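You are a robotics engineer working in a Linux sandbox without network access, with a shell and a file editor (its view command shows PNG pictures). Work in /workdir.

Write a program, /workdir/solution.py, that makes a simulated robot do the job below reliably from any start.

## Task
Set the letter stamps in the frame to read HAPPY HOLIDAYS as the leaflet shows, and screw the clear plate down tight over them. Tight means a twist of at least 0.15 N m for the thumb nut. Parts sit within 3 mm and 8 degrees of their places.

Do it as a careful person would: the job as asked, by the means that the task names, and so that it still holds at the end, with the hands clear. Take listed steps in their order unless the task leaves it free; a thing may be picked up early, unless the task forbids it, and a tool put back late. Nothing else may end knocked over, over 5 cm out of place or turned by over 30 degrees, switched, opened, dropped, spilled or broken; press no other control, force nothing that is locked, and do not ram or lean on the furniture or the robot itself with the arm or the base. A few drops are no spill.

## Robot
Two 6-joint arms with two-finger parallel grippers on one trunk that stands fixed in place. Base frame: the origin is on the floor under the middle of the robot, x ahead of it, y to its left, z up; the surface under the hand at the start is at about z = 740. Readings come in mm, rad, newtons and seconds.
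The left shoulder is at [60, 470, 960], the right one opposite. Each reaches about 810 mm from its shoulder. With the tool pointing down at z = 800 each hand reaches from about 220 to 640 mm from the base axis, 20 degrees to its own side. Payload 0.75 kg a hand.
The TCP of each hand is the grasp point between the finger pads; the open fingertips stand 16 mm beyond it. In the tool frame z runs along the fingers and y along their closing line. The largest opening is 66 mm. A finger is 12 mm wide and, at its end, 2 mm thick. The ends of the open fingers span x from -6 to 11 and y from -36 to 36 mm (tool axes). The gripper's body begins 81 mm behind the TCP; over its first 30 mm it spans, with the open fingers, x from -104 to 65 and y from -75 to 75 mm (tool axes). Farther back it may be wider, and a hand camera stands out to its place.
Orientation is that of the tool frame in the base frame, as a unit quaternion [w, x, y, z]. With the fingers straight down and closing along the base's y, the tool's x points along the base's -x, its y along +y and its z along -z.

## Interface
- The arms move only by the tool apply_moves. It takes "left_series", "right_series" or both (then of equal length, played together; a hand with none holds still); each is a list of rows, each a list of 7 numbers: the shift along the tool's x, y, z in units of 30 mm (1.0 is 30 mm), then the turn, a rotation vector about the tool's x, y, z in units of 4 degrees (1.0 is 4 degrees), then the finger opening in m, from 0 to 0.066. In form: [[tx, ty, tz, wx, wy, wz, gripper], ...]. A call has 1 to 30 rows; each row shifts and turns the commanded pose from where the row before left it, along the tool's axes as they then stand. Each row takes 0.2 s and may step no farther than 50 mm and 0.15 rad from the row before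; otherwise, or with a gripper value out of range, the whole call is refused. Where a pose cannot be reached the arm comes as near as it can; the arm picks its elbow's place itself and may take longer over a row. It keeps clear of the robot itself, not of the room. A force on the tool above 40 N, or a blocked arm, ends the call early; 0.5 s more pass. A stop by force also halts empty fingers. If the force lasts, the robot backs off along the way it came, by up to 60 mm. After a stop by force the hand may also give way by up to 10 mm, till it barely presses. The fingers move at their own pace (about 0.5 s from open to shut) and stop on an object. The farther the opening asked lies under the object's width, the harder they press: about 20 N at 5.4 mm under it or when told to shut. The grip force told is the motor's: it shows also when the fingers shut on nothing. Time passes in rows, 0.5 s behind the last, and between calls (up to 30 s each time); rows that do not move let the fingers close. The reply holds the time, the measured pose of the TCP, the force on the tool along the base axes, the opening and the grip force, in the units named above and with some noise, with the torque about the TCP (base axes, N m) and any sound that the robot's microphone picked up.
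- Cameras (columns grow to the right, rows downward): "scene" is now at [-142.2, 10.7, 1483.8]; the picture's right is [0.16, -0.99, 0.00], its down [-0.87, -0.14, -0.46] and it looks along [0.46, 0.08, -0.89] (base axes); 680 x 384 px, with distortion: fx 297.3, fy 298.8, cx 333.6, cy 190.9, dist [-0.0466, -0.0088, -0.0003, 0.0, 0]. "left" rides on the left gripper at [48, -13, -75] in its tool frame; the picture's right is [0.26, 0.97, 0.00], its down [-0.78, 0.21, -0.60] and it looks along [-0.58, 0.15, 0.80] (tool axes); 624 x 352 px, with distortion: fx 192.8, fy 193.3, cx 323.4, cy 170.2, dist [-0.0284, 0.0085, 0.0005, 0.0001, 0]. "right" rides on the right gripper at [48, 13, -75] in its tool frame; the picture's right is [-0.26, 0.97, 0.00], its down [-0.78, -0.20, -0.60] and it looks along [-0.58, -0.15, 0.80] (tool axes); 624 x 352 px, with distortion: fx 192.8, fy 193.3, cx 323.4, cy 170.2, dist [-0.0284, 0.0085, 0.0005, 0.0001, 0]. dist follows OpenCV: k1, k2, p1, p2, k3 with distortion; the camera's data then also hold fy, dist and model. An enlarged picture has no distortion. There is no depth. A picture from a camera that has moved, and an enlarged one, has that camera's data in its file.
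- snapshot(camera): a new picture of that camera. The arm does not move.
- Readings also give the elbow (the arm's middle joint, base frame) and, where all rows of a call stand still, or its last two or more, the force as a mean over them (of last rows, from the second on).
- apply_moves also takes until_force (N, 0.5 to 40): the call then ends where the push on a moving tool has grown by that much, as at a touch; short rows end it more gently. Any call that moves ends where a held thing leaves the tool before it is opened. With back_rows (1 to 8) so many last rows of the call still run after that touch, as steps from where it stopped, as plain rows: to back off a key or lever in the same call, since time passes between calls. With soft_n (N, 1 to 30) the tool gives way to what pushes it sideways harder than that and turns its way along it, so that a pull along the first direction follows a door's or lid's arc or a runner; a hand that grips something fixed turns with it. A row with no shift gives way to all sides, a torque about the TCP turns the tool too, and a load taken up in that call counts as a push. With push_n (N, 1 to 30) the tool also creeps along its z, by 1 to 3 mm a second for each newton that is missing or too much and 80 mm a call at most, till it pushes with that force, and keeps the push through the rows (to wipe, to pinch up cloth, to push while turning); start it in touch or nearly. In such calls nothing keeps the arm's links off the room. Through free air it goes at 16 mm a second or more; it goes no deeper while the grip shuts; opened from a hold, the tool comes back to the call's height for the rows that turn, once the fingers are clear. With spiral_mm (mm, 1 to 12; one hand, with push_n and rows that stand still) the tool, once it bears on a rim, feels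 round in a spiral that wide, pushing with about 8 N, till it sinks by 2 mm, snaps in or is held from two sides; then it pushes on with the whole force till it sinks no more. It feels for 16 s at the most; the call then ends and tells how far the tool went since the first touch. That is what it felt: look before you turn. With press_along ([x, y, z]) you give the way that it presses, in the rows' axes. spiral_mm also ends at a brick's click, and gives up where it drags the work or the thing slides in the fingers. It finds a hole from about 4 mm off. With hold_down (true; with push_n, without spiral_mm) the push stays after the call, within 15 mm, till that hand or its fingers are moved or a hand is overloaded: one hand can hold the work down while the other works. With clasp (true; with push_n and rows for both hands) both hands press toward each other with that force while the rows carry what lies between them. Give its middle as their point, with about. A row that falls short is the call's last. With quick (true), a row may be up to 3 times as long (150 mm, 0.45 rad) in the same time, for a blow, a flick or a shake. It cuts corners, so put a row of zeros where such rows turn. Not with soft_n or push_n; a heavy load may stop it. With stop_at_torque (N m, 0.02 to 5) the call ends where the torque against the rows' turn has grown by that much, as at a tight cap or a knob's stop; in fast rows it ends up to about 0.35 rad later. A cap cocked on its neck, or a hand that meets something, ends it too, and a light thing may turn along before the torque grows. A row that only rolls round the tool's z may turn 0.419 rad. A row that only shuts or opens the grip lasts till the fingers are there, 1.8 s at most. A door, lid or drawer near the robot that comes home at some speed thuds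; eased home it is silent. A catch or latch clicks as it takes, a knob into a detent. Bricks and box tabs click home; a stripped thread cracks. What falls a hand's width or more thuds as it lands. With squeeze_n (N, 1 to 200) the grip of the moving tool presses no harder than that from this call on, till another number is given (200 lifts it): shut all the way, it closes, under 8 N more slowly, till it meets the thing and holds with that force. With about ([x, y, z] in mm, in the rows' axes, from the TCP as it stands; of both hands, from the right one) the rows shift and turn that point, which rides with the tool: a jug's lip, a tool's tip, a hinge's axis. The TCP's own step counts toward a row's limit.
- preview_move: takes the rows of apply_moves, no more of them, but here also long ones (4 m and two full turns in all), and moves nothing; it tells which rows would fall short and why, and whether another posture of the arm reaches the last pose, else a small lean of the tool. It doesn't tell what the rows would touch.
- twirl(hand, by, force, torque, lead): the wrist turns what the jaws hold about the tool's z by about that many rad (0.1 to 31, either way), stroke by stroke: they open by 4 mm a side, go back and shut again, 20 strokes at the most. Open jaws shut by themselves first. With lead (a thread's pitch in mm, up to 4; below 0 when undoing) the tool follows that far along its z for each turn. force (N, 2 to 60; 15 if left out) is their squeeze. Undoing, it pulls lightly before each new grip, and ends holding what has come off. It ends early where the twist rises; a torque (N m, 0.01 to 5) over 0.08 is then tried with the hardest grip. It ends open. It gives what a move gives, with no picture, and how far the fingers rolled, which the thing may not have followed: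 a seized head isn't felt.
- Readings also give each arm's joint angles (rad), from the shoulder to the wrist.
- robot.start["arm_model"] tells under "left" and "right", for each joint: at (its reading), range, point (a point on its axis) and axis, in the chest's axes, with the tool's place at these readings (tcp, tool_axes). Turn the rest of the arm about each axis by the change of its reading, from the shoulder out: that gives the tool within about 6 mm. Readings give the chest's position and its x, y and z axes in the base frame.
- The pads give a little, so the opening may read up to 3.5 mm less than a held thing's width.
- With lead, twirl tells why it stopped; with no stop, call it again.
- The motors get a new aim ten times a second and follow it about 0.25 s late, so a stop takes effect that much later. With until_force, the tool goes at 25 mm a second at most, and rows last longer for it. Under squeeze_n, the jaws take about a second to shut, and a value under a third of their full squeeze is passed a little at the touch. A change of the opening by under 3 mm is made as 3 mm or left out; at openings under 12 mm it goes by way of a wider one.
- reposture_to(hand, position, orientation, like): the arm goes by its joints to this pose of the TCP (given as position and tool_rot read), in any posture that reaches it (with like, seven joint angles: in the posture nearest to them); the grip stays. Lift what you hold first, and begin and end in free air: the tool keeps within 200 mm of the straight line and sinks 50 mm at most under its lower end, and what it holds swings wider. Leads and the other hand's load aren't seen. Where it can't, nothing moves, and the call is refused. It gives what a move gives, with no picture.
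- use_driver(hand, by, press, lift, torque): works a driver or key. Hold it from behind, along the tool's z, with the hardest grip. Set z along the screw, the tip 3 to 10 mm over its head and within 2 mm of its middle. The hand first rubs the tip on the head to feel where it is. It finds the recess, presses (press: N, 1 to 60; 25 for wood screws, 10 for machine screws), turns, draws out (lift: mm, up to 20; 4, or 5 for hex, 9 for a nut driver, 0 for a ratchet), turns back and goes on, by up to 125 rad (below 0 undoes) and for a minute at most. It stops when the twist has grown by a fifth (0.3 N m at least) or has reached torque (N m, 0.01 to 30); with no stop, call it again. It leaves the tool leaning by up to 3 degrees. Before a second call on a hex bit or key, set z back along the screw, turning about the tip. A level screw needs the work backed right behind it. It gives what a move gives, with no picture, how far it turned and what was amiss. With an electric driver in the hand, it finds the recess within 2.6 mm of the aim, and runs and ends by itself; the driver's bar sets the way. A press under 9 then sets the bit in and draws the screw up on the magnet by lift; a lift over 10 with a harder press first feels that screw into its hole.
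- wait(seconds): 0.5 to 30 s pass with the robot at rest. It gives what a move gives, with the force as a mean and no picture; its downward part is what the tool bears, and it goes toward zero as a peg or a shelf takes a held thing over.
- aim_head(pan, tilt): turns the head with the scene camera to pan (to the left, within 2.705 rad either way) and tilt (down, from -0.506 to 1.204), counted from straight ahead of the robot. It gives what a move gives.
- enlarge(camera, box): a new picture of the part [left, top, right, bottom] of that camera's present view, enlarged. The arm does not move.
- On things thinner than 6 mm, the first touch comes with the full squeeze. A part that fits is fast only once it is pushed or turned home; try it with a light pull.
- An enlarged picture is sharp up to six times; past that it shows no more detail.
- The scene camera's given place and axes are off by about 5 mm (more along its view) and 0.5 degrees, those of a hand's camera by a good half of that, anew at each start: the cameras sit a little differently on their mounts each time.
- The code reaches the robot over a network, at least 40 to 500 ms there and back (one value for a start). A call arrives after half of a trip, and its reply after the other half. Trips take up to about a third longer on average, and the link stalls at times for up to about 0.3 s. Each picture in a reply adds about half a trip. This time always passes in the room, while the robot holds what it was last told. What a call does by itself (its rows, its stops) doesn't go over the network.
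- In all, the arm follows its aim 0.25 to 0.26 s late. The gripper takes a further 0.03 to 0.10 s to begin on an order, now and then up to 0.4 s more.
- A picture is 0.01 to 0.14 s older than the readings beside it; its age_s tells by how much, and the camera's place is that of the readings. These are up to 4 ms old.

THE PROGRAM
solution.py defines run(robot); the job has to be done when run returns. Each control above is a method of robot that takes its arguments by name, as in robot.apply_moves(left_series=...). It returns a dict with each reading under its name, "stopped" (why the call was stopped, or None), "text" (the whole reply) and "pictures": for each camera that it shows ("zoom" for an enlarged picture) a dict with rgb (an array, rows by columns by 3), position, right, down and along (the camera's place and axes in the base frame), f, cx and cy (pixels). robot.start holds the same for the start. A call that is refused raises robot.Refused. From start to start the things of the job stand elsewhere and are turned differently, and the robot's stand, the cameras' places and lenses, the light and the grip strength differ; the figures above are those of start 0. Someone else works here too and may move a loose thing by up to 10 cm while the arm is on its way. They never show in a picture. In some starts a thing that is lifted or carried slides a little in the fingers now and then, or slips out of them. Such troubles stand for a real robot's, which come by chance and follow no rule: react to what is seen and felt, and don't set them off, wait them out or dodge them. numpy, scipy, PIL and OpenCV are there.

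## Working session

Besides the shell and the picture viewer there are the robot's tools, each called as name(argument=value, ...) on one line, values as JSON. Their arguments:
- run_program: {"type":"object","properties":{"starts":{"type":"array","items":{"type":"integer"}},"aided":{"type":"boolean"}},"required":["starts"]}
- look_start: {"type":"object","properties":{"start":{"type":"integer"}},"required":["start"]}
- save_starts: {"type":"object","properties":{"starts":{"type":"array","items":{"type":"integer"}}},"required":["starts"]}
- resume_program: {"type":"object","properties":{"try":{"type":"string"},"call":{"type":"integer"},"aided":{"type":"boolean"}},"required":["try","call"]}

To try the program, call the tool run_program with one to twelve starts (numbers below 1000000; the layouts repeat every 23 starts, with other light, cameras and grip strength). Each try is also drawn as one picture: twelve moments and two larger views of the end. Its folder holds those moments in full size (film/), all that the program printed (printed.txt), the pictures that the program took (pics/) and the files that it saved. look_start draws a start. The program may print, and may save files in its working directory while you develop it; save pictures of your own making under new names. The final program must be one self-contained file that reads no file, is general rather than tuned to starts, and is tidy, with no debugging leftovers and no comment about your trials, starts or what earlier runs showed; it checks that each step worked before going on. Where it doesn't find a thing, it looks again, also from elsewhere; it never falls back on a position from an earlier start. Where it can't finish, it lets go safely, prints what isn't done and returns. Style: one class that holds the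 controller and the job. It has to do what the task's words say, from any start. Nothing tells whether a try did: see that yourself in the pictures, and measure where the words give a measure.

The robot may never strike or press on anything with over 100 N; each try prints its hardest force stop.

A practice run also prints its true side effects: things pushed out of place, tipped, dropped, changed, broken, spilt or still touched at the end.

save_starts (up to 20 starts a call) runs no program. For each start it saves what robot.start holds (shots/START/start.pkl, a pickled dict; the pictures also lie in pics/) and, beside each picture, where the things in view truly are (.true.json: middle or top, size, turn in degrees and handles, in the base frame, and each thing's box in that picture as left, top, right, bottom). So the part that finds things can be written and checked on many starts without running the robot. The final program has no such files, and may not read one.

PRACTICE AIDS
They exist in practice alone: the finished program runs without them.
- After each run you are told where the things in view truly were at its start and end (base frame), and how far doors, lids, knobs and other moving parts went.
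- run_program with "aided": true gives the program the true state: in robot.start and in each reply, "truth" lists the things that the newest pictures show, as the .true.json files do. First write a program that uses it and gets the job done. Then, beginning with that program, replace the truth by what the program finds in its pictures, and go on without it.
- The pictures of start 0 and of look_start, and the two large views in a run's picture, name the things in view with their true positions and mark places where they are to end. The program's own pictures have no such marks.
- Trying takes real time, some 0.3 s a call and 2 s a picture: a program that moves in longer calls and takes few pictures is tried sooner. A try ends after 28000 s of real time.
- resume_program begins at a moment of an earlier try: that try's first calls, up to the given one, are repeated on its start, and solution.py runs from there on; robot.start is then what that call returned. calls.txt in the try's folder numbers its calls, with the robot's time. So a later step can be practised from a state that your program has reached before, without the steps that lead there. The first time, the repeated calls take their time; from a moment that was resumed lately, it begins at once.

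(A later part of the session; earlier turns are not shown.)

```bash
cd /workdir; cat dev/src/20_models.py dev/src/30_vision.py
```

```text
    # ---------------------------------------------------------------- what the things look like
    # grain: finest detail worth matching; halo: margin it hides around itself; rests: how it can lie on a level top;
    # period: turn after which it looks the same; sides: turn and width of each way to close on it; width: the least of those;
    # places: where it may go in the frame; play: how far it may seem off there sideways, in height, in tilt and in turn;
    # descent: the height over its place that it is lined up at, and those that it is then lowered to.

    @staticmethod
    def stamp_model(letter):
        colour, ink, outline = LETTERS[letter]
        marks = [np.array([[*map(float, point.split(",")), 70] for point in part.split()]) / 10
                 for part in outline.split("|")]
        glyph = np.zeros((280, 280), np.uint8)
        cv2.fillPoly(glyph, [np.int32(mark[:, :2] * 20 + 140) for mark in marks], 1)
        glyph = cv2.resize(cv2.GaussianBlur(ink * glyph.astype(float), (0, 0), 5), (40, 40), interpolation=cv2.INTER_AREA)
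        solids = [block(17.6, 17.6, -7.5, 7, bevel=0.5, cut=0.4),
                  solid(oblong(14, 14, -7), oblong(14, 14, -19), oblong(12, 12, -21)), block(11, 11, -23, -21)]
        quarters = turn("z", np.arange(4) * np.pi / 2)
        rests = [shift(z=23), shift(z=7) @ turn("x", np.pi), *(shift(z=9) @ turn("y", np.pi / 2) @ quarters)]
        return shape(solids, marks, 1.3, name=f"stamp {letter}", grain=0.7, halo=1.0, colour=colour, glyph=glyph,
                     rests=rests, period=np.pi if letter in "IO" else 2 * np.pi, width=18.0,
                     sides=[(k * np.pi / 4, 24.7 if k % 2 else 18.0) for k in range(8)],
                     places=[(x, y, 7) for wanted, x, y in POCKETS if wanted == letter], play=(2, 3.5, 6 * DEG, 6 * DEG),
                     descent=(19, 13.5, 7, -1.5))

    @staticmethod
    def nut_model():
        wheel = solid(*[ring(radius, z, corners=12) for radius, z in ((12.5, -4.7), (12.8, -4.4), (12.8, 3.8), (11.8, 4.8))],
                      crease=0.8)
        flats = (np.arange(12) + 0.5) * np.pi / 6
        rests = [shift(z=9.2), shift(z=4.8) @ turn("x", np.pi), shift(z=12.4) @ turn("y", np.pi / 2) @ turn("z", flats[0])]
        return shape([wheel, solid(ring(8.5, -9.2), ring(8.5, -4.7))], [ring(3.3, 4.8, corners=12)], 1.4,
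                     name="thumb nut", grain=0.7, halo=1.0, colour=(0.28, 0.88, 0.7), rests=rests, period=np.pi / 6,
                     sides=[(flat, 24.7) for flat in flats], width=24.7, places=[(x, 0, 32) for x in STUDS],
                     play=(3, 6, 8 * DEG, 16 * DEG), descent=(11, 5, 0))

    @staticmethod
    def plate_model():
        marks = [oblong(226, 66, -13, cut=3.5)] + [ring(4.1, -13, x, corners=10) for x in STUDS]
        return shape([block(89, 15.6, -13, 9, bevel=1.5, cut=1.5)], marks, 3.0, name="clear plate", grain=1.2, halo=1.0,
                     clear=[block(226, 66, -18, -13)], colour=(0.42, 0.38, 0.4), rests=[shift(z=18)], period=np.pi,
                     sides=[(0, 16.0), (np.pi, 16.0)], width=16.0, places=[(0, 0, 32)],
                     play=(2.5, 3.5, 2.5 * DEG, 3 * DEG), descent=(19, 13.5, 7, -1.5))

    @staticmethod
    def frame_model():
        posts = [solid(ring(radius, low, x), ring(radius, high, x))
                 for x in STUDS for radius, low, high in ((8, 0, 14), (3, 14, 30.5))]
        pockets = [oblong(14.8, 14.8, 0, x, y) for _, x, y in POCKETS]
        return shape([block(230, 90, -12, 0, cut=3.5)] + posts, pockets, 3.0, name="frame", grain=1.2, halo=0.0,
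                     rests=[shift(z=17.5)], period=2 * np.pi)

    @staticmethod
    def rack_model():
        holes = [oblong(15, 15, 0, x, y) for x in (-72, -24, 24, 72) for y in (-50, 0, 50)]
        return shape([block(196, 156, -16.5, 0), block(200.5, 162, -23, -16.5)], holes, 5.0, name="rack", grain=2.0, halo=0.0,
                     rests=[shift(z=25)], period=np.pi)

    @staticmethod
    def tray_model():
        rails = [block(10, 90, 0, 11.5, x, 33) for x in (-65, 65)]
        pegs = [block(5, 5, 0, 8, x, -55) for x in (0, 60)]
        return shape([block(220, 160, -7, 0), block(31, 31, 0, 16, -57, -54)] + rails + pegs,
                     [oblong(15, 15, 16, -57, -54)], 5.0, name="tray", grain=2.0, halo=0.0, rests=[shift(z=8)],
                     period=2 * np.pi)

    @staticmethod
    def leaflet_model():
        lean = turn("x", 60 * DEG)
        strips = [solid(apply(lean, block(424, 20, -3, 0, y=y).points), crease=-1) for y in range(10, 300, 20)]
        panels = [apply(lean, oblong(100, 125, 0, x, 69)) for x in (-150, -50, 50, 150)]
        return shape([solid(apply(lean, block(424, 297, -3, 0, y=148.5).points))], panels, 6.0, name="leaflet", grain=2.5,
                     halo=0.0, bulk=strips, rests=[shift(z=2)], period=2 * np.pi)

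    @staticmethod
    def finger_model(gap):
        """Both fingers in the tool frame, at this opening."""
        fingers = []
        for side in (-1, 1):
            tips = np.array([(-1.5, -0.12, 16.35), (8.15, 0.08, 16.9), (-1.5, 1.43, 16.35), (8.15, 1.63, 16.9)])
            slopes = np.array([(-0.373, 0.103, -1), (0.183, 0.103, -1), (-0.373, 0.439, -1), (0.193, 0.439, -1)])
            fingers.append(solid((np.vstack([tips, tips + 65 * slopes]) + [0, gap / 2, 0]) * [1, side, 1]))
        return shape(fingers, [], 1.2, grain=0.7, halo=1.0)

    # ---------------------------------------------------------------- pictures

    @staticmethod
    def camera_pose(picture):
        pose = shift(*picture["position"])
        pose[:3, :3] = Rotation.from_matrix(np.array([picture[axis] for axis in ("right", "down", "along")]).T).as_matrix()
        return pose

    def zoom(self, camera, pose, points):
        """An enlarged picture that takes in these points, from a camera at this pose."""
        lens = self.robot.start["pictures"][camera]
        size = np.array(lens["rgb"].shape[1::-1])
        local = apply(inv(pose), points)
        rays = np.clip(local[:, :2] / np.maximum(local[:, 2:], 10), -1.8, 1.8)
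        rays *= 1 + lens.get("dist", [0])[0] * (rays ** 2).sum(1, keepdims=True)
        pixels = np.clip(rays * lens["f"] + [lens["cx"], lens["cy"]], 0, size)
        half = size * np.clip((np.ptp(pixels, axis=0) / size).max(), 1 / 6, 1) / 2
        middle = np.clip((pixels.min(0) + pixels.max(0)) / 2, half, size - half)
        box = np.round(np.r_[middle - half, middle + half]).astype(int).tolist()
        return self.robot.enlarge(camera=camera, box=box)["pictures"]["zoom"]

    def hand_view(self, arm, points, margin):
        """What a hand's camera sees of these points and so far around them."""
        spread = (points[:, None] + margin * np.vstack([np.eye(3), -np.eye(3)])).reshape(-1, 3)
        picture = self.zoom(arm.name, self.tool(arm) @ arm.mount, spread)
        arm.joints = self.inverse(arm, self.camera_pose(picture) @ inv(arm.told_mount))
        if arm.held:
            arm.held.pose = self.tool(arm) @ arm.grip
        view = self.view_of(picture, self.tool(arm) @ arm.mount)
        view.fingers = [Bag(model=self.finger_model(self.gap(arm)), pose=self.tool(arm))]
        if arm.cast is not None:
            view.white[:2] = arm.cast
        return view

    def overview(self):
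        """The whole table in sharp tiles from the head camera, joined into one picture that looks straight down."""
        for arm in self.arms:
            self.park(arm)
        eye = self.head_error @ self.head
        pose = shift(*eye[:3, 3]) @ turn("z", -np.pi / 2) @ turn("x", np.pi)
        picture = {"f": 1.3 * (eye[2, 3] - TABLE), "cx": 1.3 * (720 - eye[1, 3]), "cy": 1.3 * (900 - eye[0, 3])}
        for x, y in [(x, y) for x in (700, 330) for y in (-540, 540, -180, 180)]:
            tile = self.zoom("scene", eye, oblong(370 if x > 500 else 390, 380, TABLE, x + (15 if x > 500 else 20), y))
            if "rgb" not in picture:
                picture["rgb"] = np.full((930, 1870, 3), np.median(tile["rgb"], (0, 1)), np.uint8)
            lenses = [np.array([[p["f"], 0, p["cx"]], [0, p["f"], p["cy"]], [0, 0, 1]]) for p in (picture, tile)]
            warp = lenses[0] @ (inv(pose) @ self.head_error @ self.camera_pose(tile))[:3, :3] @ inv(lenses[1])
            cv2.warpPerspective(np.ascontiguousarray(tile["rgb"]), warp, (1870, 930), picture["rgb"], cv2.INTER_LINEAR,
                                cv2.BORDER_TRANSPARENT)
        return self.view_of(picture, pose)

    def view_of(self, picture, pose):
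        """A picture without distortion, with its camera's pose and the channels that edges are sought in."""
        red, green, blue = cv2.split(np.log(cv2.GaussianBlur(picture["rgb"].astype(np.float32), (0, 0), 0.7) + 25))
        channels = cv2.merge([(red + green + blue) / 3, 1.6 * (red - green), 0.8 * (red + green) - 1.6 * blue])
        tones = self.tones(picture["rgb"][::6, ::6]).reshape(-1, 3)
        pale = tones[(norm(tones[:, :2], axis=1) < 0.25) & (tones[:, 2] > 4.3)]
        white = np.median(pale, 0) if len(pale) > 50 else np.array([0, 0, 5.0])
        return Bag(rgb=picture["rgb"], channels=channels, white=white, pose=pose, fingers=[], f=picture["f"],
                   centre=np.array([picture["cx"], picture["cy"]]), size=np.array(picture["rgb"].shape[1::-1]))

    @staticmethod
    def tones(rgb):
        red, green, blue = np.moveaxis(np.log(rgb + np.float32(8)), -1, 0)
        return np.stack([red - green, (red + green) / 2 - blue, np.maximum(np.maximum(red, green), blue)], -1)

    def likeness(self, view, rgb, colour):
        """How well pixels agree with a colour, from 0 to 1, allowing for shade and glare."""
        tones, hue = self.tones(rgb) - view.white, np.array(colour[:2])
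        depth = tones[..., :2] @ hue / (hue @ hue)
        aside = tones[..., :2] @ [hue[1], -hue[0]] / norm(hue) / (0.06 + 0.13 * norm(hue))
        faded = np.maximum(abs(depth - 1) - 0.3, 0) / 0.25
        shaded = np.maximum(abs(tones[..., 2] - np.log(colour[2])) - 0.55, 0) / 0.4
        return np.exp(-aside ** 2 - faded ** 2 - shaded ** 2)

    @staticmethod
    def project(view, points):
        local = apply(inv(view.pose), points)
        return view.f * local[:, :2] / np.maximum(local[:, 2:], 1.0) + view.centre

    @staticmethod
    def cast(view, pixel, height):
        """Where the ray through a pixel meets a level plane."""
        ray = view.pose[:3, :3] @ np.r_[(pixel - view.centre) / view.f, 1.0]
        return view.pose[:3, 3] + ray * (height - view.pose[2, 3]) / min(ray[2], -1e-3)

    @staticmethod
    def sample(image, pixels):
        pixels = pixels.astype(np.float32)
        return cv2.remap(image, pixels[..., 0], pixels[..., 1], cv2.INTER_LINEAR, borderMode=cv2.BORDER_REPLICATE)

    @staticmethod
    def screened(points, eye, body, margin):
        """Which points a convex body, grown by the margin, hides from the eye."""
        start = points @ body.planes[:, :3].T + body.planes[:, 3] - margin
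        slope = (eye - points) @ body.planes[:, :3].T
        crossing = -start / np.where(abs(slope) < 1e-9, 1e-9, slope)
        enter = np.where(slope < 0, crossing, 0.0).max(1)
        return np.maximum(enter, 0.0) < np.where(slope >= 0, crossing, 1.0).min(1)

    def in_sight(self, view, model, pose, points, others):
        """Which points of a thing lie in the picture, hidden neither by itself nor by the other things."""
        eye = view.pose[:3, 3]
        world = apply(pose, points)
        pixels = self.project(view, world)
        seen = ((pixels > 4) & (pixels < view.size - 5)).all(1)
        for body in model.solids:
            seen &= ~self.screened(points, apply(inv(pose), eye)[0], body, -0.1)
        for other in others:
            back = inv(other.pose)
            for body in other.model.solids:
                seen &= ~self.screened(apply(back, world), apply(back, eye)[0], body, other.model.halo)
        return seen

    def outline(self, view, model, pose, others):
        """The visible edge samples of a thing: their places on it, their pixels and their normals in the picture."""
        rays = apply(inv(pose), view.pose[:3, 3]) - model.points
        left, right = (rays * model.left).sum(1) > 0, (rays * model.right).sum(1) > 0
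        shown = np.flatnonzero((left ^ right) | (left & model.sharp))
        shown = shown[self.in_sight(view, model, pose, model.points[shown], others)]
        points = model.points[shown]
        pixels = self.project(view, apply(pose, points))
        along = self.project(view, apply(pose, points + 0.1 * model.tangents[shown])) - pixels
        return points, pixels, along[:, ::-1] * [1, -1] / (norm(along, axis=1, keepdims=True) + 1e-9)

    def edge_offsets(self, view, pixels, normals, reach):
        """How far along each normal the picture has an edge, and whether it has one within reach."""
        steps = np.arange(-reach - 1.5, reach + 1.6, 0.5)
        lines = pixels[:, None] + normals[:, None] * steps[:, None]
        side = (normals[:, ::-1] * [1, -1])[:, None]
        profile = sum(self.sample(view.channels, lines + k * side) for k in (-1.5, 0, 1.5)) / 3
        slope, steps = norm(profile[:, 4:] - profile[:, :-4], axis=2), steps[2:-2]
        before, here, after = slope[:, :-2], slope[:, 1:-1], slope[:, 2:]
        merit = np.sqrt(here) * (1 - 0.6 * (steps[1:-1] / reach) ** 2) * ((here >= before) & (here > after))
        best = np.arange(len(pixels)), merit.argmax(1)
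        fraction = (before[best] - after[best]) / np.minimum(before[best] - 2 * here[best] + after[best], -1e-9)
        return steps[1:-1][best[1]] + 0.25 * np.clip(fraction, -2, 2), (merit[best] > 0) & (here[best] > 0.035)

    def fit(self, view, model, pose, others, slack):
        """Refine a pose on the edges. Slack is how far it may stray, as shifts and turns in the base axes.

        Returns the pose and the share of its visible edges that the picture bears out.
        """
        prior, support = pose, 0.0
        for reach_mm in np.array([2.5, 1.8, 1.2, 0.8, 0.5, 0.4]) * model.grain:
            points, pixels, normals = self.outline(view, model, pose, others)
            if len(points) < 12:
                return pose, 0.0
            world = apply(pose, points)
            scale = view.f / apply(inv(view.pose), world)[:, 2]
            reach = max(2.0, reach_mm * np.median(scale))
            misses, found = self.edge_offsets(view, pixels, normals, reach)
            slant = (normals * (pixels - view.centre)).sum(1) / view.f
            push = (np.c_[normals, -slant] * scale[:, None]) @ view.pose[:3, :3].T
            rows, misses = np.c_[push, np.cross(world - pose[:3, 3], push)][found], misses[found]
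            strayed = np.r_[pose[:3, 3] - prior[:3, 3], to_vector(pose @ inv(prior))[3:]]
            step = np.zeros(6)
            for width in (0.6, 0.4, 0.3, 0.3):
                weights = 1 / (1 + ((misses - rows @ step) / (width * reach)) ** 2) ** 2 / (0.5 * reach) ** 2
                step = np.linalg.solve(rows.T * weights @ rows + np.diag(slack ** -2),
                                       rows.T * weights @ misses - strayed / slack ** 2)
            pose = shift(*pose[:3, 3]) @ from_vector(step) @ shift(*-pose[:3, 3]) @ pose
            support = np.exp(-((misses - rows @ step) / (0.5 * reach)) ** 2).sum() / len(points)
        return pose, support

    def search(self, view, model, guesses, radius, others, coarse=1):
        """Slide guessed poses across the picture by up to the radius. Returns (merit, guess, shift), best first."""
        depth = apply(inv(view.pose), guesses[0][:3, 3])[0, 2]
        if depth < 20:
            return []
        grain = model.grain * coarse
        zoom, slide = depth / view.f / grain, int(radius / grain) + 1
        outlines = [[part[::coarse] for part in self.outline(view, model, guess, others)[1:]] for guess in guesses]
        pixels = np.vstack([pixels for pixels, _ in outlines]) * zoom
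        if len(pixels) == 0:
            return []
        corner = np.floor(pixels.min(0)) - slide - 2
        size = (np.ceil(pixels.max(0)) - corner + slide + 3).astype(int)
        smooth = cv2.blur(view.channels, (int(0.5 / zoom) * 2 + 1,) * 2) if zoom < 0.5 else view.channels
        patch = cv2.warpAffine(smooth, np.c_[np.eye(2) * zoom, -corner], tuple(size), borderMode=cv2.BORDER_REPLICATE)
        across, down = cv2.Sobel(patch, -1, 1, 0) / 4, cv2.Sobel(patch, -1, 0, 1) / 4
        power = (across ** 2 + down ** 2).sum(2) + 1e-9
        strength = power / (power + 0.1 ** 2)
        maps = []
        for angle in np.arange(8) * np.pi / 8:
            share = ((across * np.float32(np.cos(angle)) + down * np.float32(np.sin(angle))) ** 2).sum(2) / power
            response = strength * share ** 4
            maps.append((response + cv2.dilate(response, np.ones((3, 3)))) / 2)
        results = []
        for guess, (pixels, normals) in zip(guesses, outlines):
            if len(pixels) < 12:
                continue
            bins = np.round(np.arctan2(normals[:, 1], normals[:, 0]) * 8 / np.pi).astype(int) % 8
            merit = np.zeros((2 * slide + 1,) * 2, np.float32)
            for (u, v), k in zip(np.round(pixels * zoom - corner).astype(int), bins):
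                merit += maps[k][v - slide:v + slide + 1, u - slide:u + slide + 1]
            v, u = np.unravel_index(merit.argmax(), merit.shape)
            moved = view.pose[:3, :2] @ (np.array([u, v]) - slide) * grain
            results.append((merit.max() / (len(pixels) + 8), guess, moved))
        return sorted(results, key=lambda result: -result[0])

    def read_letter(self, view, model, pose, others):
        """How well the top face matches the letter in each quarter turn, and how much that counts. None if hidden."""
        steps = (np.arange(40) - 19.5) * 0.35
        face = np.stack([*np.meshgrid(steps, steps), np.full((40, 40), 7.0)], -1).reshape(-1, 3)
        eye = apply(inv(pose), view.pose[:3, 3])[0] - [0, 0, 7]
        seen = self.in_sight(view, model, pose, face, others)
        if eye[2] < 0.2 * norm(eye) or seen.mean() < 0.6:
            return None
        shade = self.sample(view.channels, self.project(view, apply(pose, face[seen]))[None])[0, :, 0]
        matches = [np.corrcoef(shade, np.rot90(model.glyph, -k).ravel()[seen])[0, 1] for k in range(4)]
        return np.nan_to_num(matches), min(view.f * eye[2] / (eye @ eye), 5.0) ** 2

    def colour_score(self, view, points, colour):
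        """How well the picture has a colour at these points. From close by, glare does not count against it."""
        rgb = self.sample(view.rgb, self.project(view, points)[None])
        glare = (rgb.max(-1) > 240) * bool(view.fingers)
        return min(1.0, 0.2 + 1.6 * np.maximum(self.likeness(view, rgb, colour), 0.45 * glare).mean())

    def match(self, view, model, guesses, radius, others, slack, coarse=1):
        """The best sighting near these guesses: its pose, a score from 0 to 1 and what its letter tells."""
        best = Bag(score=0.0)
        for _, guess, moved in self.search(view, model, guesses, radius, others, coarse)[:3 + len(guesses) // 200]:
            if coarse > 1:
                near = shift(*moved) @ guess @ turn("z", np.linspace(-2, 2, 5) * DEG)
                _, guess, moved = (self.search(view, model, near, 8, others) or [(0, guess, moved)])[0]
            ray = guess[:3, 3] + moved - view.pose[:3, 3]
            pose = shift(*moved - ray * (moved * ray @ slack[:3] ** -2) / (ray * ray @ slack[:3] ** -2)) @ guess
            pose, score = self.fit(view, model, pose, others, slack)
            votes = np.zeros(4)
            if model.colour and score > 0:
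                skin = model.solids[0].skin
                skin = skin[self.in_sight(view, model, pose, skin, others)]
                score *= self.colour_score(view, apply(pose, skin), model.colour) if len(skin) else 0.0
            if model.glyph is not None and score > 0:
                matches, weight = self.read_letter(view, model, pose, others) or (np.full(4, 0.6), 0.0)
                score *= min(1.0, 0.4 + 0.75 * matches.max())
                votes = (matches - matches.max()) * weight
            if score > best.score:
                best = Bag(score=score, pose=pose, votes=votes)
        return best
```

```bash
cd /workdir; cat dev/src/40_survey.py dev/src/50_plan.py
```

```text
    # ---------------------------------------------------------------- finding the things

    def around(self, view, point, radius, but=None):
        """The known things that may hide something at this point from the view, and the hand that took it."""
        eye, found = view.pose[:3, 3], []
        for thing in self.things:
            if thing is not but and thing.pose is not None:
                share = np.clip((thing.pose[:3, 3] - point) @ (eye - point) / norm(eye - point) ** 2, 0, 1)
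                if norm(point + share * (eye - point) - thing.pose[:3, 3]) < radius + thing.model.radius:
                    found.append(thing)
        return found + view.fingers

    def floor(self, point, sunk=False):
        """The height that a thing rests at here; a sunk one hangs by its head in a hole of the rack or the frame."""
        for fixture in (self.frame, self.rack, self.tray):
            if fixture.pose is not None:
                local = apply(inv(fixture.pose), [point[0], point[1], fixture.pose[2, 3]])[0]
                if (abs(local[:2]) < fixture.model.solids[0].points[:, :2].max(0)).all():
                    return fixture.pose[2, 3] - (16 if sunk and fixture is not self.tray else 0)
        return TABLE

    def find_fixture(self, view, thing):
        """Look for the frame, the rack, the tray or the leaflet all over the overview."""
        middle, radius, headings = (480, 0), 420, np.arange(0, thing.model.period, 3 * DEG)
        if thing is self.leaflet:
            middle, radius, headings = (700, 0), 250, np.arange(-130, -50, 2) * DEG
        elif any(part.seat is not None for part in self.parts) and thing is self.frame:
            headings = heading(thing.last) + np.arange(-81, 82, 3) * DEG
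        guesses = shift(*middle, TABLE) @ turn("z", headings) @ thing.model.rests[0]
        sighting = self.match(view, thing.model, guesses, radius, [], FLAT, coarse=2)
        if sighting.score > 0.35:
            self.adopt(thing, sighting)

    def colour_spots(self, view, thing):
        """Pixels where a patch of a part's colour stands out that no known thing accounts for, the clearest first."""
        size = view.f / (view.pose[2, 3] - TABLE) * 2.5
        small = cv2.resize(view.rgb, None, fx=1 / size, fy=1 / size, interpolation=cv2.INTER_AREA)
        alike = self.likeness(view, small, thing.model.colour).astype(np.float32)
        spots = cv2.GaussianBlur(alike, (0, 0), 2.5)
        if thing is not self.plate:
            spots -= 0.7 * cv2.GaussianBlur(alike, (0, 0), 8)
        rows, columns = np.nonzero((spots >= cv2.dilate(spots, np.ones((7, 7)))) & (spots > 0.1))
        pixels = []
        for pixel in (np.c_[columns, rows][np.argsort(-spots[rows, columns])] + 0.5) * size - 0.5:
            point = self.cast(view, pixel, TABLE + 20)
            ends = np.array([self.cast(view, pixel, self.floor(point) + 5), view.pose[:3, 3]])
            others = [(apply(inv(other.pose), ends), other.model.solids[0]) for other in self.around(view, point, 15, thing)]
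            if (STAND_FRONT < point[0] < TABLE_END and abs(point[1]) < TABLE_SIDE
                    and not any(self.screened(ends[:1], ends[1], body, 0)[0] for ends, body in others)):
                pixels.append(pixel)
        return pixels

    def find_part(self, view, thing):
        """Look for a stamp, a nut or the plate all over the overview, upright first."""
        model, best, spots = thing.model, Bag(score=0.0), self.colour_spots(view, thing)[:8]
        headings = np.arange(0, model.period, min(10 * DEG, 5 / model.radius))
        for rests in (model.rests[:1], model.rests[1:]):
            for pixel in spots:
                point = self.cast(view, pixel, TABLE + 20)
                others = self.around(view, point, model.radius, thing)
                for rest in rests:
                    sunk = model.glyph is not None and rest is model.rests[0]
                    floor = self.floor(point, sunk) + (12 if thing is self.plate and self.floor(point) > TABLE else 0)
                    x, y, _ = self.cast(view, pixel, floor + rest[2, 3])
                    turns = headings if abs(rest[2, 2]) > 0.5 else np.arange(0, 2 * np.pi, 10 * DEG)
                    sighting = self.match(view, model, shift(x, y, floor) @ turn("z", turns) @ rest,
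                                          6 + model.radius / 3, others, LEVEL)
                    if sighting.score > best.score:
                        best = sighting
                if best.score > 0.65:
                    break
            if best.score > 0.55:
                break
        if best.score > 0.33:
            self.adopt(thing, best)

    def seek(self, thing):
        """Look for a lost part with the hands' cameras, from where it was last seen outward."""
        start = WORK_PLACE if thing.last is None else thing.last[:2, 3]
        for x, y in [start, *SEEK_PLACES[np.argsort(norm(SEEK_PLACES - start, axis=1))]]:
            arm = self.nearer_arm(y)
            for pose in self.viewpoints(arm, (x, y, TABLE), 2):
                self.travel(arm, pose)
                wide = self.hand_view(arm, oblong(260, 260, TABLE, x, y), 0)
                for pixel in self.colour_spots(wide, thing)[:2]:
                    point = self.cast(wide, pixel, self.floor(self.cast(wide, pixel, TABLE + 20)) + 20)
                    thing.pose = shift(*point)
                    if self.inspect(self.hand_view(arm, point[None], thing.model.radius + 20), thing, 12, 0.5):
                        return
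                    thing.pose = None

    def nearer_arm(self, y):
        return self.arms[int(y < 0)]

    def adopt(self, thing, sighting):
        """Take over a sighting, turned to the quarter in which the letter has read best so far."""
        same = thing.pose is not None and apart(thing.pose, sighting.pose)[1] < 30 * DEG
        thing.votes = thing.votes * same + sighting.votes
        quarter = int(np.argmax(thing.votes + [0.03, 0, 0, 0]))
        thing.pose, thing.votes = sighting.pose @ turn("z", quarter * np.pi / 2), np.roll(thing.votes, -quarter)
        if thing is self.frame:
            for part in self.parts:
                if part.seat is not None:
                    part.pose = thing.pose @ part.seat

    def survey(self):
        """Check with the head camera that all things are where they were, and find those that are not."""
        view = self.overview()
        for thing in self.fixtures:
            if thing.pose is None or not self.confirm(view, thing):
                self.lose(thing)
                self.find_fixture(view, thing)
        for part in self.parts:
            covered = part.seat is not None and self.plate.seat is not None
            if part.pose is not None and not covered and not self.holder(part) and not self.confirm(view, part):
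                self.lose(part)
        for part in sorted(self.parts, key=lambda part: part.model.name in ("stamp I", "stamp Y", "thumb nut")):
            if part.pose is None and part.misses < 2:
                self.find_part(view, part)

    def confirm(self, view, thing):
        others = self.around(view, thing.pose[:3, 3], thing.model.radius + 8, thing)
        sighting = self.match(view, thing.model, thing.pose[None], 8, others, FLAT)
        return sighting.score > 0.35 and apart(sighting.pose, thing.pose)[0] < 7

    def level(self, thing):
        """The pose of a fixture, set flat on the table."""
        return shift(*thing.pose[:2, 3], TABLE) @ turn("z", heading(thing.pose)) @ thing.model.rests[0]

    @staticmethod
    def tumbles(model, limit):
        """All spins of a part about its axis, with that axis tipped every way by up to the limit."""
        step = min(15 * DEG, 7 / model.radius)
        tilts, ways = np.transpose([(tilt, way) for tilt in np.linspace(0, limit, round(limit / step / 1.3) + 1)
                                    for way in np.linspace(0, 2 * np.pi, int(4.8 * np.sin(tilt) / step) + 2)[1:]])
        tips = turn("z", ways) @ turn("x", tilts) @ turn("z", -ways)
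        return (tips[:, None] @ turn("z", np.arange(0, model.period, step))).reshape(-1, 4, 4)

    def measure(self, view, thing, trials, others, least, enough=0.55):
        """Match a thing from ever wider trials of guesses, radius and slack. True if it is found."""
        best = Bag(score=0.0)
        for guesses, radius, slack in trials:
            sighting = self.match(view, thing.model, guesses, radius, others, slack)
            if sighting.score > best.score + 0.08:
                best = sighting
            if best.score > enough:
                break
        if best.score > least:
            self.adopt(thing, best)
        return best.score > least

    def inspect(self, view, thing, radius, least=0.4):
        """Measure a resting part in a hand's view. False if it is not near where it was thought to be."""
        model, middle = thing.model, shift(*thing.pose[:3, 3])
        spins = turn("z", np.arange(-4, 5) * min(5 * DEG, 3 / model.radius))
        trials = [(middle @ spins @ inv(middle) @ thing.pose, radius, RESTING),
                  *((thing.pose @ self.tumbles(model, limit * DEG), radius + 4, FREE)
                    for limit in ((0, 14) if thing is self.plate else (20, 180)))]
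        return self.measure(view, thing, trials, self.around(view, middle[:3, 3], model.radius + radius, thing), least)

    def inspect_frame(self, view, near, radius):
        """Measure the frame in a hand's view of a point along it."""
        spins = turn("z", np.linspace(-1, 1, 2 * int(radius / 4) + 1) * radius / 2 * DEG)
        guesses = self.level(self.frame) @ shift(near) @ spins @ shift(-near)
        slack, others = np.sqrt(FLAT * LEVEL), self.around(view, self.frame.pose[:3, 3], 130, self.frame)
        trials = [(guesses, radius, slack), (self.level(self.frame)[None], 0, slack), (guesses, radius + 8, slack)]
        if not self.measure(view, self.frame, trials, others, 0.4, 0.8):
            self.lose(self.frame)
        self.check(self.frame.pose is not None, "the frame is not where it was")

    def inspect_grip(self, view, arm):
        """Measure in a hand's view how the held part sits in its fingers. False if it is not to be seen."""
        thing, pads = arm.held, shift(3, 0, 13)
        swings = turn("y", np.arange(-45, 46, 1.5 if thing is self.plate else 5) * DEG)
        trials = [(thing.pose[None], 3, FREE), (self.tool(arm) @ pads @ swings @ inv(pads) @ arm.grip, 8, FREE),
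                  (thing.pose @ self.tumbles(thing.model, 0 if thing is self.plate else 40 * DEG), 8, FREE)]
        seen = self.measure(view, thing, trials, view.fingers, 0.35)
        arm.grip = inv(self.tool(arm)) @ thing.pose
        return seen

    # ---------------------------------------------------------------- calibration

    def calibrate_mount(self, arm):
        """Find where a hand's camera truly sits and what cast it has, from its picture of the fingers over the table."""
        arm.gap, arm.cast = 66.0, None
        self.travel(arm, shift(340, 230 * arm.side, 1000) @ turn("y", np.pi))
        view = self.hand_view(arm, apply(self.tool(arm), oblong(20, 80, 5)), 12)
        fingers = view.fingers[0]
        slack = np.array([5, 5, 5, 0.002, 0.002, 0.002])
        depths = shift(*np.outer(view.pose[:3, 2], [-5, -2.5, 0, 2.5, 5]))
        sighting = self.match(view, fingers.model, depths @ fingers.pose, 8, [], slack)
        self.check(sighting.score > 0.3, f"the {arm.name} hand's camera does not see its fingers")
        arm.mount, arm.cast = inv(sighting.pose) @ view.pose, view.white[:2]

    def viewpoints(self, arm, point, count):
        """Well spread tool poses from which a hand's camera has a point on the table in view."""
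        yaw, lean, aside, distance = np.reshape(np.meshgrid(
            np.arange(-180, 180, 20) * DEG, np.array([-20, 0, 20, 35]) * DEG, np.array([15, 30]) * DEG, [210, 300]), (4, -1))
        poses = (shift(*point) @ turn("z", yaw) @ turn("y", np.pi - lean)
                 @ shift(distance * np.sin(aside) - 48, 0, 75 - distance * np.cos(aside)))
        joints = self.solve(arm, poses)
        room = self.headroom(self.ground().wide, poses, self.hand_points(66))
        usable = self.within(joints, -0.15) & (room > 50) & (poses[:, 2, 3] > TABLE + 110)
        poses, joints, lean = poses[usable], joints[usable] * [3, 2, 1, 1, 1, 1], lean[usable]
        chosen = list(np.argsort(abs(joints[:, 5]) + abs(lean))[:1])
        while len(chosen) < min(count, len(poses)):
            chosen.append(norm(joints[:, None] - joints[chosen], axis=2).min(1).argmax())
        return poses[sorted(chosen, key=lambda i: joints[i, 5])]

    def calibrate_arms(self):
        """Find each joint's offset, and where the fixtures truly stand, from many looks at them."""
        fixtures, looks = [self.frame, self.rack, self.tray], []
        for i, arm in enumerate(self.arms):
            for k, thing in enumerate(fixtures):
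                if thing.pose is None or (k > 0 and thing.pose[1, 3] * arm.side < 0):
                    continue
                for pose in self.viewpoints(arm, thing.pose[:3, 3], 2 if k else 5):
                    self.travel(arm, pose)
                    view = self.hand_view(arm, apply(thing.pose, thing.model.corners), 25)
                    guesses = self.level(thing) @ turn("z", np.arange(-8, 9, 2) * DEG)
                    sighting = self.match(view, thing.model, guesses, 45, view.fingers, FREE * 3)
                    if sighting.score > 0.4:
                        pose, _ = self.fit(view, thing.model, sighting.pose, view.fingers, FREE * 3)
                        looks.append((i, k, arm.joints, inv(self.tool(arm)) @ pose))
            self.check(sum(look[0] == i for look in looks) > 3, f"the {arm.name} hand's camera does not see the frame")
        guesses = np.array([np.eye(4) if thing.pose is None else self.level(thing) for thing in fixtures])

        def unpack(x):
            skews = [shift(z=15) @ from_vector(v * np.repeat([0.7, 0.005], 3)) @ shift(z=-15) for v in x[12:24].reshape(2, 6)]
            places = shift(12 * x[24:27], 12 * x[27:30], x[30:33] * [0.3, 1, 1]) @ guesses @ turn("z", x[33:] * DEG)
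            return x[:12].reshape(2, 6) * JOINT_ERROR, skews, places

        def misses(x):
            offsets, skews, places = unpack(x)
            errors = [to_vector(inv(places[k]) @ self.forward(self.arms[i], joints + offsets[i]) @ skews[i] @ seen)
                      / np.repeat([0.8, 0.003], 3) / (2 if k else 1) for i, k, joints, seen in looks]
            return np.r_[np.ravel(errors), x]

        offsets, skews, places = unpack(least_squares(misses, np.zeros(36), loss="soft_l1").x)
        for arm, offset, skew in zip(self.arms, offsets, skews):
            arm.offsets, arm.mount = offset, skew @ arm.mount
        self.calibrate_head([(fixtures[k], places[k]) for k in {look[1] for look in looks}])

    def calibrate_head(self, places):
        """Correct the head camera's pose so that it sees things where the hands have found them, and set them there."""
        seen = np.vstack([apply(inv(self.head) @ thing.pose, oblong(200, 100, 0)) for thing, _ in places])
        found = np.vstack([apply(inv(self.head) @ place, oblong(200, 100, 0)) for _, place in places])
        slack = np.array([6, 6, 9, 0.01, 0.01, 0.01])

        def misses(x):
            moved = apply(inv(from_vector(x * slack)), found)
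            return np.r_[(moved[:, :2] / moved[:, 2:] * seen[:, 2:] - seen[:, :2]).ravel() / 1.5, x]

        self.head_error = self.head @ from_vector(least_squares(misses, np.zeros(6)).x * slack) @ inv(self.head)
        for thing, place in places:
            thing.pose = place

    def prepare(self):
        """Calibrate the cameras and the arms, and find all things."""
        self.robot.aim_head(pan=0.0, tilt=0.9)
        self.head = self.camera_pose(self.robot.snapshot(camera="scene")["pictures"]["scene"])
        self.head_error = np.eye(4)
        for thing in self.things:
            vars(thing).update(vars(self.make_thing(thing.model)))
        for arm in self.arms:
            self.anchor(arm)
        for arm in self.arms:
            self.calibrate_mount(arm)
        view = self.overview()
        for thing in self.fixtures:
            self.find_fixture(view, thing)
        self.check(self.frame.pose is not None, "the frame is not to be seen")
        self.calibrate_arms()
        places = [(thing, thing.pose) for thing in self.fixtures[:3] if thing.pose is not None]
        self.lose(self.leaflet)
        self.survey()
        self.check(all(thing.pose is None or apart(thing.pose, place)[0] < 12 for thing, place in places),
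                   "things were moved meanwhile")

    # ---------------------------------------------------------------- planning

    @staticmethod
    def pinch(lean, depth, aside=3.2):
        """The tool on a point, leaning about its closing line, with the fingertips so far beyond the point.

        The middle of the pads lies aside of the axis that the tool rolls about.
        """
        return turn("y", np.pi - lean) @ shift(-aside, 0, depth - 16.5)

    def grasps(self, model):
        """The tool poses on a part that take it by its sides, how wide it is there, and what each costs."""
        sides, leans, depths = np.reshape(np.meshgrid(
            np.arange(len(model.sides)), np.arange(-180, 180, 10) * DEG, [3.5, 0.5, -2.5]), (3, -1))
        ways, widths = np.array(model.sides)[sides.astype(int)].T
        poses = turn("z", ways) @ self.pinch(leans, depths, 0.0 if model is self.nuts[0].model else 3.2)
        return poses, widths, (3.5 - depths) ** 2 / 9 + widths - model.width

    def strain(self, arm, poses, ground, width, steepest=STEEPEST):
        """What it costs to open the hand around this width at each pose: infinite out of reach, or where it would touch."""
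        lean = np.arccos(np.clip(-poses[..., 2, 2], -1, 1))
        usable = (lean < steepest) & (abs(poses[..., 2, 1]) < 0.4)
        usable[usable] = self.within(self.solve(arm, poses[usable]))
        poses, points = poses[usable], self.finger_points(np.broadcast_to(width, usable.shape)[usable] + 10)
        joints = self.solve(arm, poses)
        margins = np.minimum(joints - JOINT_LOW, JOINT_HIGH - joints) / [0.3, 0.1, 0.4, 0.4, 0.35, 0.2]
        fingers, beside = (self.headroom(heights, poses, points) for heights in (ground.tight, ground.wide))
        body = self.headroom(ground.wide, poses, self.body_points())
        cost = ((lean[usable] / 0.6) ** 2 + 3 * (np.maximum(1 - margins, 0) ** 2).sum(-1) + np.maximum(3 - fingers, 0)
                + np.clip(-beside / 6, 0, 1) + np.maximum(15 - body, 0) / 4)
        costs = np.full(usable.shape, np.inf)
        costs[usable] = np.where((fingers > -0.5) & (body > 0), cost, np.inf)
        return costs

    @staticmethod
    def distances(taken):
        """For each cell of the map, how far off the nearest taken cell is."""
        return cv2.distanceTransform(np.uint8(~taken), cv2.DIST_L2, 5) * MAP_CELL

    def stops(self, thing, rests, places, keep_clear=(), room=15):
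        """Poses for a part on the free patches of table nearest to some places, with room around it."""
        taken = self.ground(thing).heights > TABLE
        taken[tuple(self.cells(np.reshape(keep_clear, (-1, 3))).T)] = True
        spots = np.reshape(np.meshgrid(np.arange(240, 560, 10), np.arange(-480, 490, 10)), (2, -1)).T
        spots = spots[self.distances(taken)[tuple(self.cells(spots).T)] > thing.model.radius + room]
        spots = np.unique(spots[norm(spots[:, None] - places, axis=2).argsort(0)[:1].ravel()], axis=0)
        poses = [shift(*spot, TABLE) @ turn("z", angle) @ rest for spot in spots for rest in rests
                 for angle in np.arange(0, 2 * np.pi, 15 * DEG)]
        return np.reshape(poses, (-1, 4, 4))

    def holder(self, thing):
        return next((arm for arm in self.arms if arm.held is thing), None)

    def plan(self, thing, goals):
        """The next step on the cheapest way of a part to one of its goals, by way of the table where need be.

        For a resting part that is an arm and a grasp, for a held part a pose to put it at. None if there is no way.
        At a goal the part is held by its narrow sides.
        """
        model, ground, holder = thing.model, self.ground(thing), self.holder(thing)
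        grasps, widths, prices = self.grasps(model)
        for rests, enough in (([], REGRASP_COST + 1), (model.rests[:1], np.inf), (model.rests, np.inf)):
            poses = np.vstack([goals, self.stops(thing, rests, STOP_PLACES)])
            final = np.arange(len(poses)) < len(goals)
            limits = np.where(final[:, None] & (widths > model.width), 0, STEEPEST)
            costs = np.array([self.strain(arm, poses[:, None] @ grasps, ground, widths, limits) for arm in self.arms])
            values = np.where(final, 0, np.inf)
            for _ in range(4):
                onward = (costs + values[:, None]).min(1) + prices
                values = np.minimum(values, (costs + onward[:, None]).min((0, 2)) + REGRASP_COST)
            if holder:
                limits = np.where(final & (self.gap(holder) > model.width + 2), 0, STEEPEST + 0.1)
                totals = values + self.strain(holder, poses @ inv(holder.grip), ground, self.gap(holder), limits)
                step = Bag(arm=holder, pose=poses[totals.argmin()], final=final[totals.argmin()])
            else:
                totals = onward + [self.strain(arm, thing.pose @ grasps, ground, widths)
                                   + np.minimum(2 * apart(self.tool(arm), thing.pose @ grasps)[1] + arm.parked, 1)
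                                   for arm in self.arms]
                i, k = np.unravel_index(totals.argmin(), totals.shape)
                step = Bag(arm=self.arms[i], pose=thing.pose @ grasps[k], width=widths[k], cost=totals.min())
            if totals.min() < enough:
                return step
        return None

    @staticmethod
    def off_work_place(poses):
        """How far each pose of the frame is from those that it is best worked on in."""
        across = abs(wrap(heading(poses) - np.pi / 2, np.pi))
        return norm(np.maximum(abs(poses[..., :2, 3] - WORK_PLACE) - [8, 12], 0), axis=-1) + 150 * np.maximum(across - 0.1, 0)

    @staticmethod
    def trails():
        """How the frame follows a post that is drawn along: each post, and its poses after each step in each direction."""
        posts, bearings = np.reshape(np.meshgrid(STUDS, np.arange(24) * np.pi / 12), (2, -1))
        step, axle = 15.0, 80.0
        half_turn = turn("z", step / 2 * np.sign(posts) * np.sin(bearings) / (abs(posts) + axle))
        trails = [half_turn @ shift(step * np.cos(bearings), step * np.sin(bearings) * axle / (abs(posts) + axle)) @ half_turn]
        for _ in range(13):
            trails.append(trails[-1] @ trails[0])
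        return posts, np.stack(trails, 1)

    def plan_haul(self):
        """A way for the frame to its work place, as stages of a post to draw and the poses that the frame passes."""
        posts, trails = self.trails()
        rim = np.vstack([np.linspace(a, b, 12) for a, b in zip(oblong(230, 90, 0), np.roll(oblong(230, 90, 0), 1, 0))])
        maps = [self.distances(self.heights(things) > TABLE) for things in (self.fixtures[1:], self.loose_parts())]
        least = min(15.0, maps[0][tuple(self.cells(apply(self.frame.pose, rim)).T)].min() - 2)
        shoulders = np.array([arm.shoulder[:2, 3] for arm in self.arms])[:, None, None, None]
        beam, finished = [Bag(pose=self.level(self.frame), cost=0.0, stages=[])], []
        for _ in range(5):
            starts = np.array([way.pose for way in beam])
            poses = np.concatenate([np.broadcast_to(starts[:, None, None], (len(beam), len(posts), 1, 4, 4)),
                                    starts[:, None, None] @ trails], 2)
            cells = self.cells(apply(poses, rim))
            fixed, parts = (distance[cells[..., 0], cells[..., 1]].min(-1) for distance in maps)
            hands = (poses @ shift(posts[:, None]))[..., :2, 3]
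            reached = (norm(hands - shoulders, axis=-1) < 625) & (hands[..., 0] > STAND_FRONT + 55)
            usable = np.logical_and.accumulate((fixed > least) & reached, -1).any(0)
            usable[..., 1:] &= abs(heading(trails)) < 50 * DEG
            tolls = 15 + np.maximum(25 - fixed, 0) + np.maximum(20 - parts, 0)
            costs = np.array([way.cost for way in beam])[:, None, None] + 100 + np.cumsum(tolls, -1)
            off = self.off_work_place(poses)
            merits = np.where(usable, costs + 6 * off, np.inf)
            merits[..., 0] = np.inf
            order = np.argsort(merits, None)[:np.isfinite(merits).sum()]
            places = np.c_[poses[..., :2, 3].reshape(-1, 2) / 20, heading(poses).ravel() / 0.15].round()
            order = order[np.sort(np.unique(places[order], axis=0, return_index=True)[1])][:70]
            beam = [Bag(pose=poses[i, j, k], cost=costs[i, j, k], off=off[i, j, k],
                        stages=beam[i].stages + [(posts[j], poses[i, j, :k + 1])])
                    for i, j, k in zip(*np.unravel_index(order, merits.shape))]
            finished += beam
            if not beam:
                break
        return min(finished, key=lambda way: way.cost + 40 * way.off).stages if finished else []
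```

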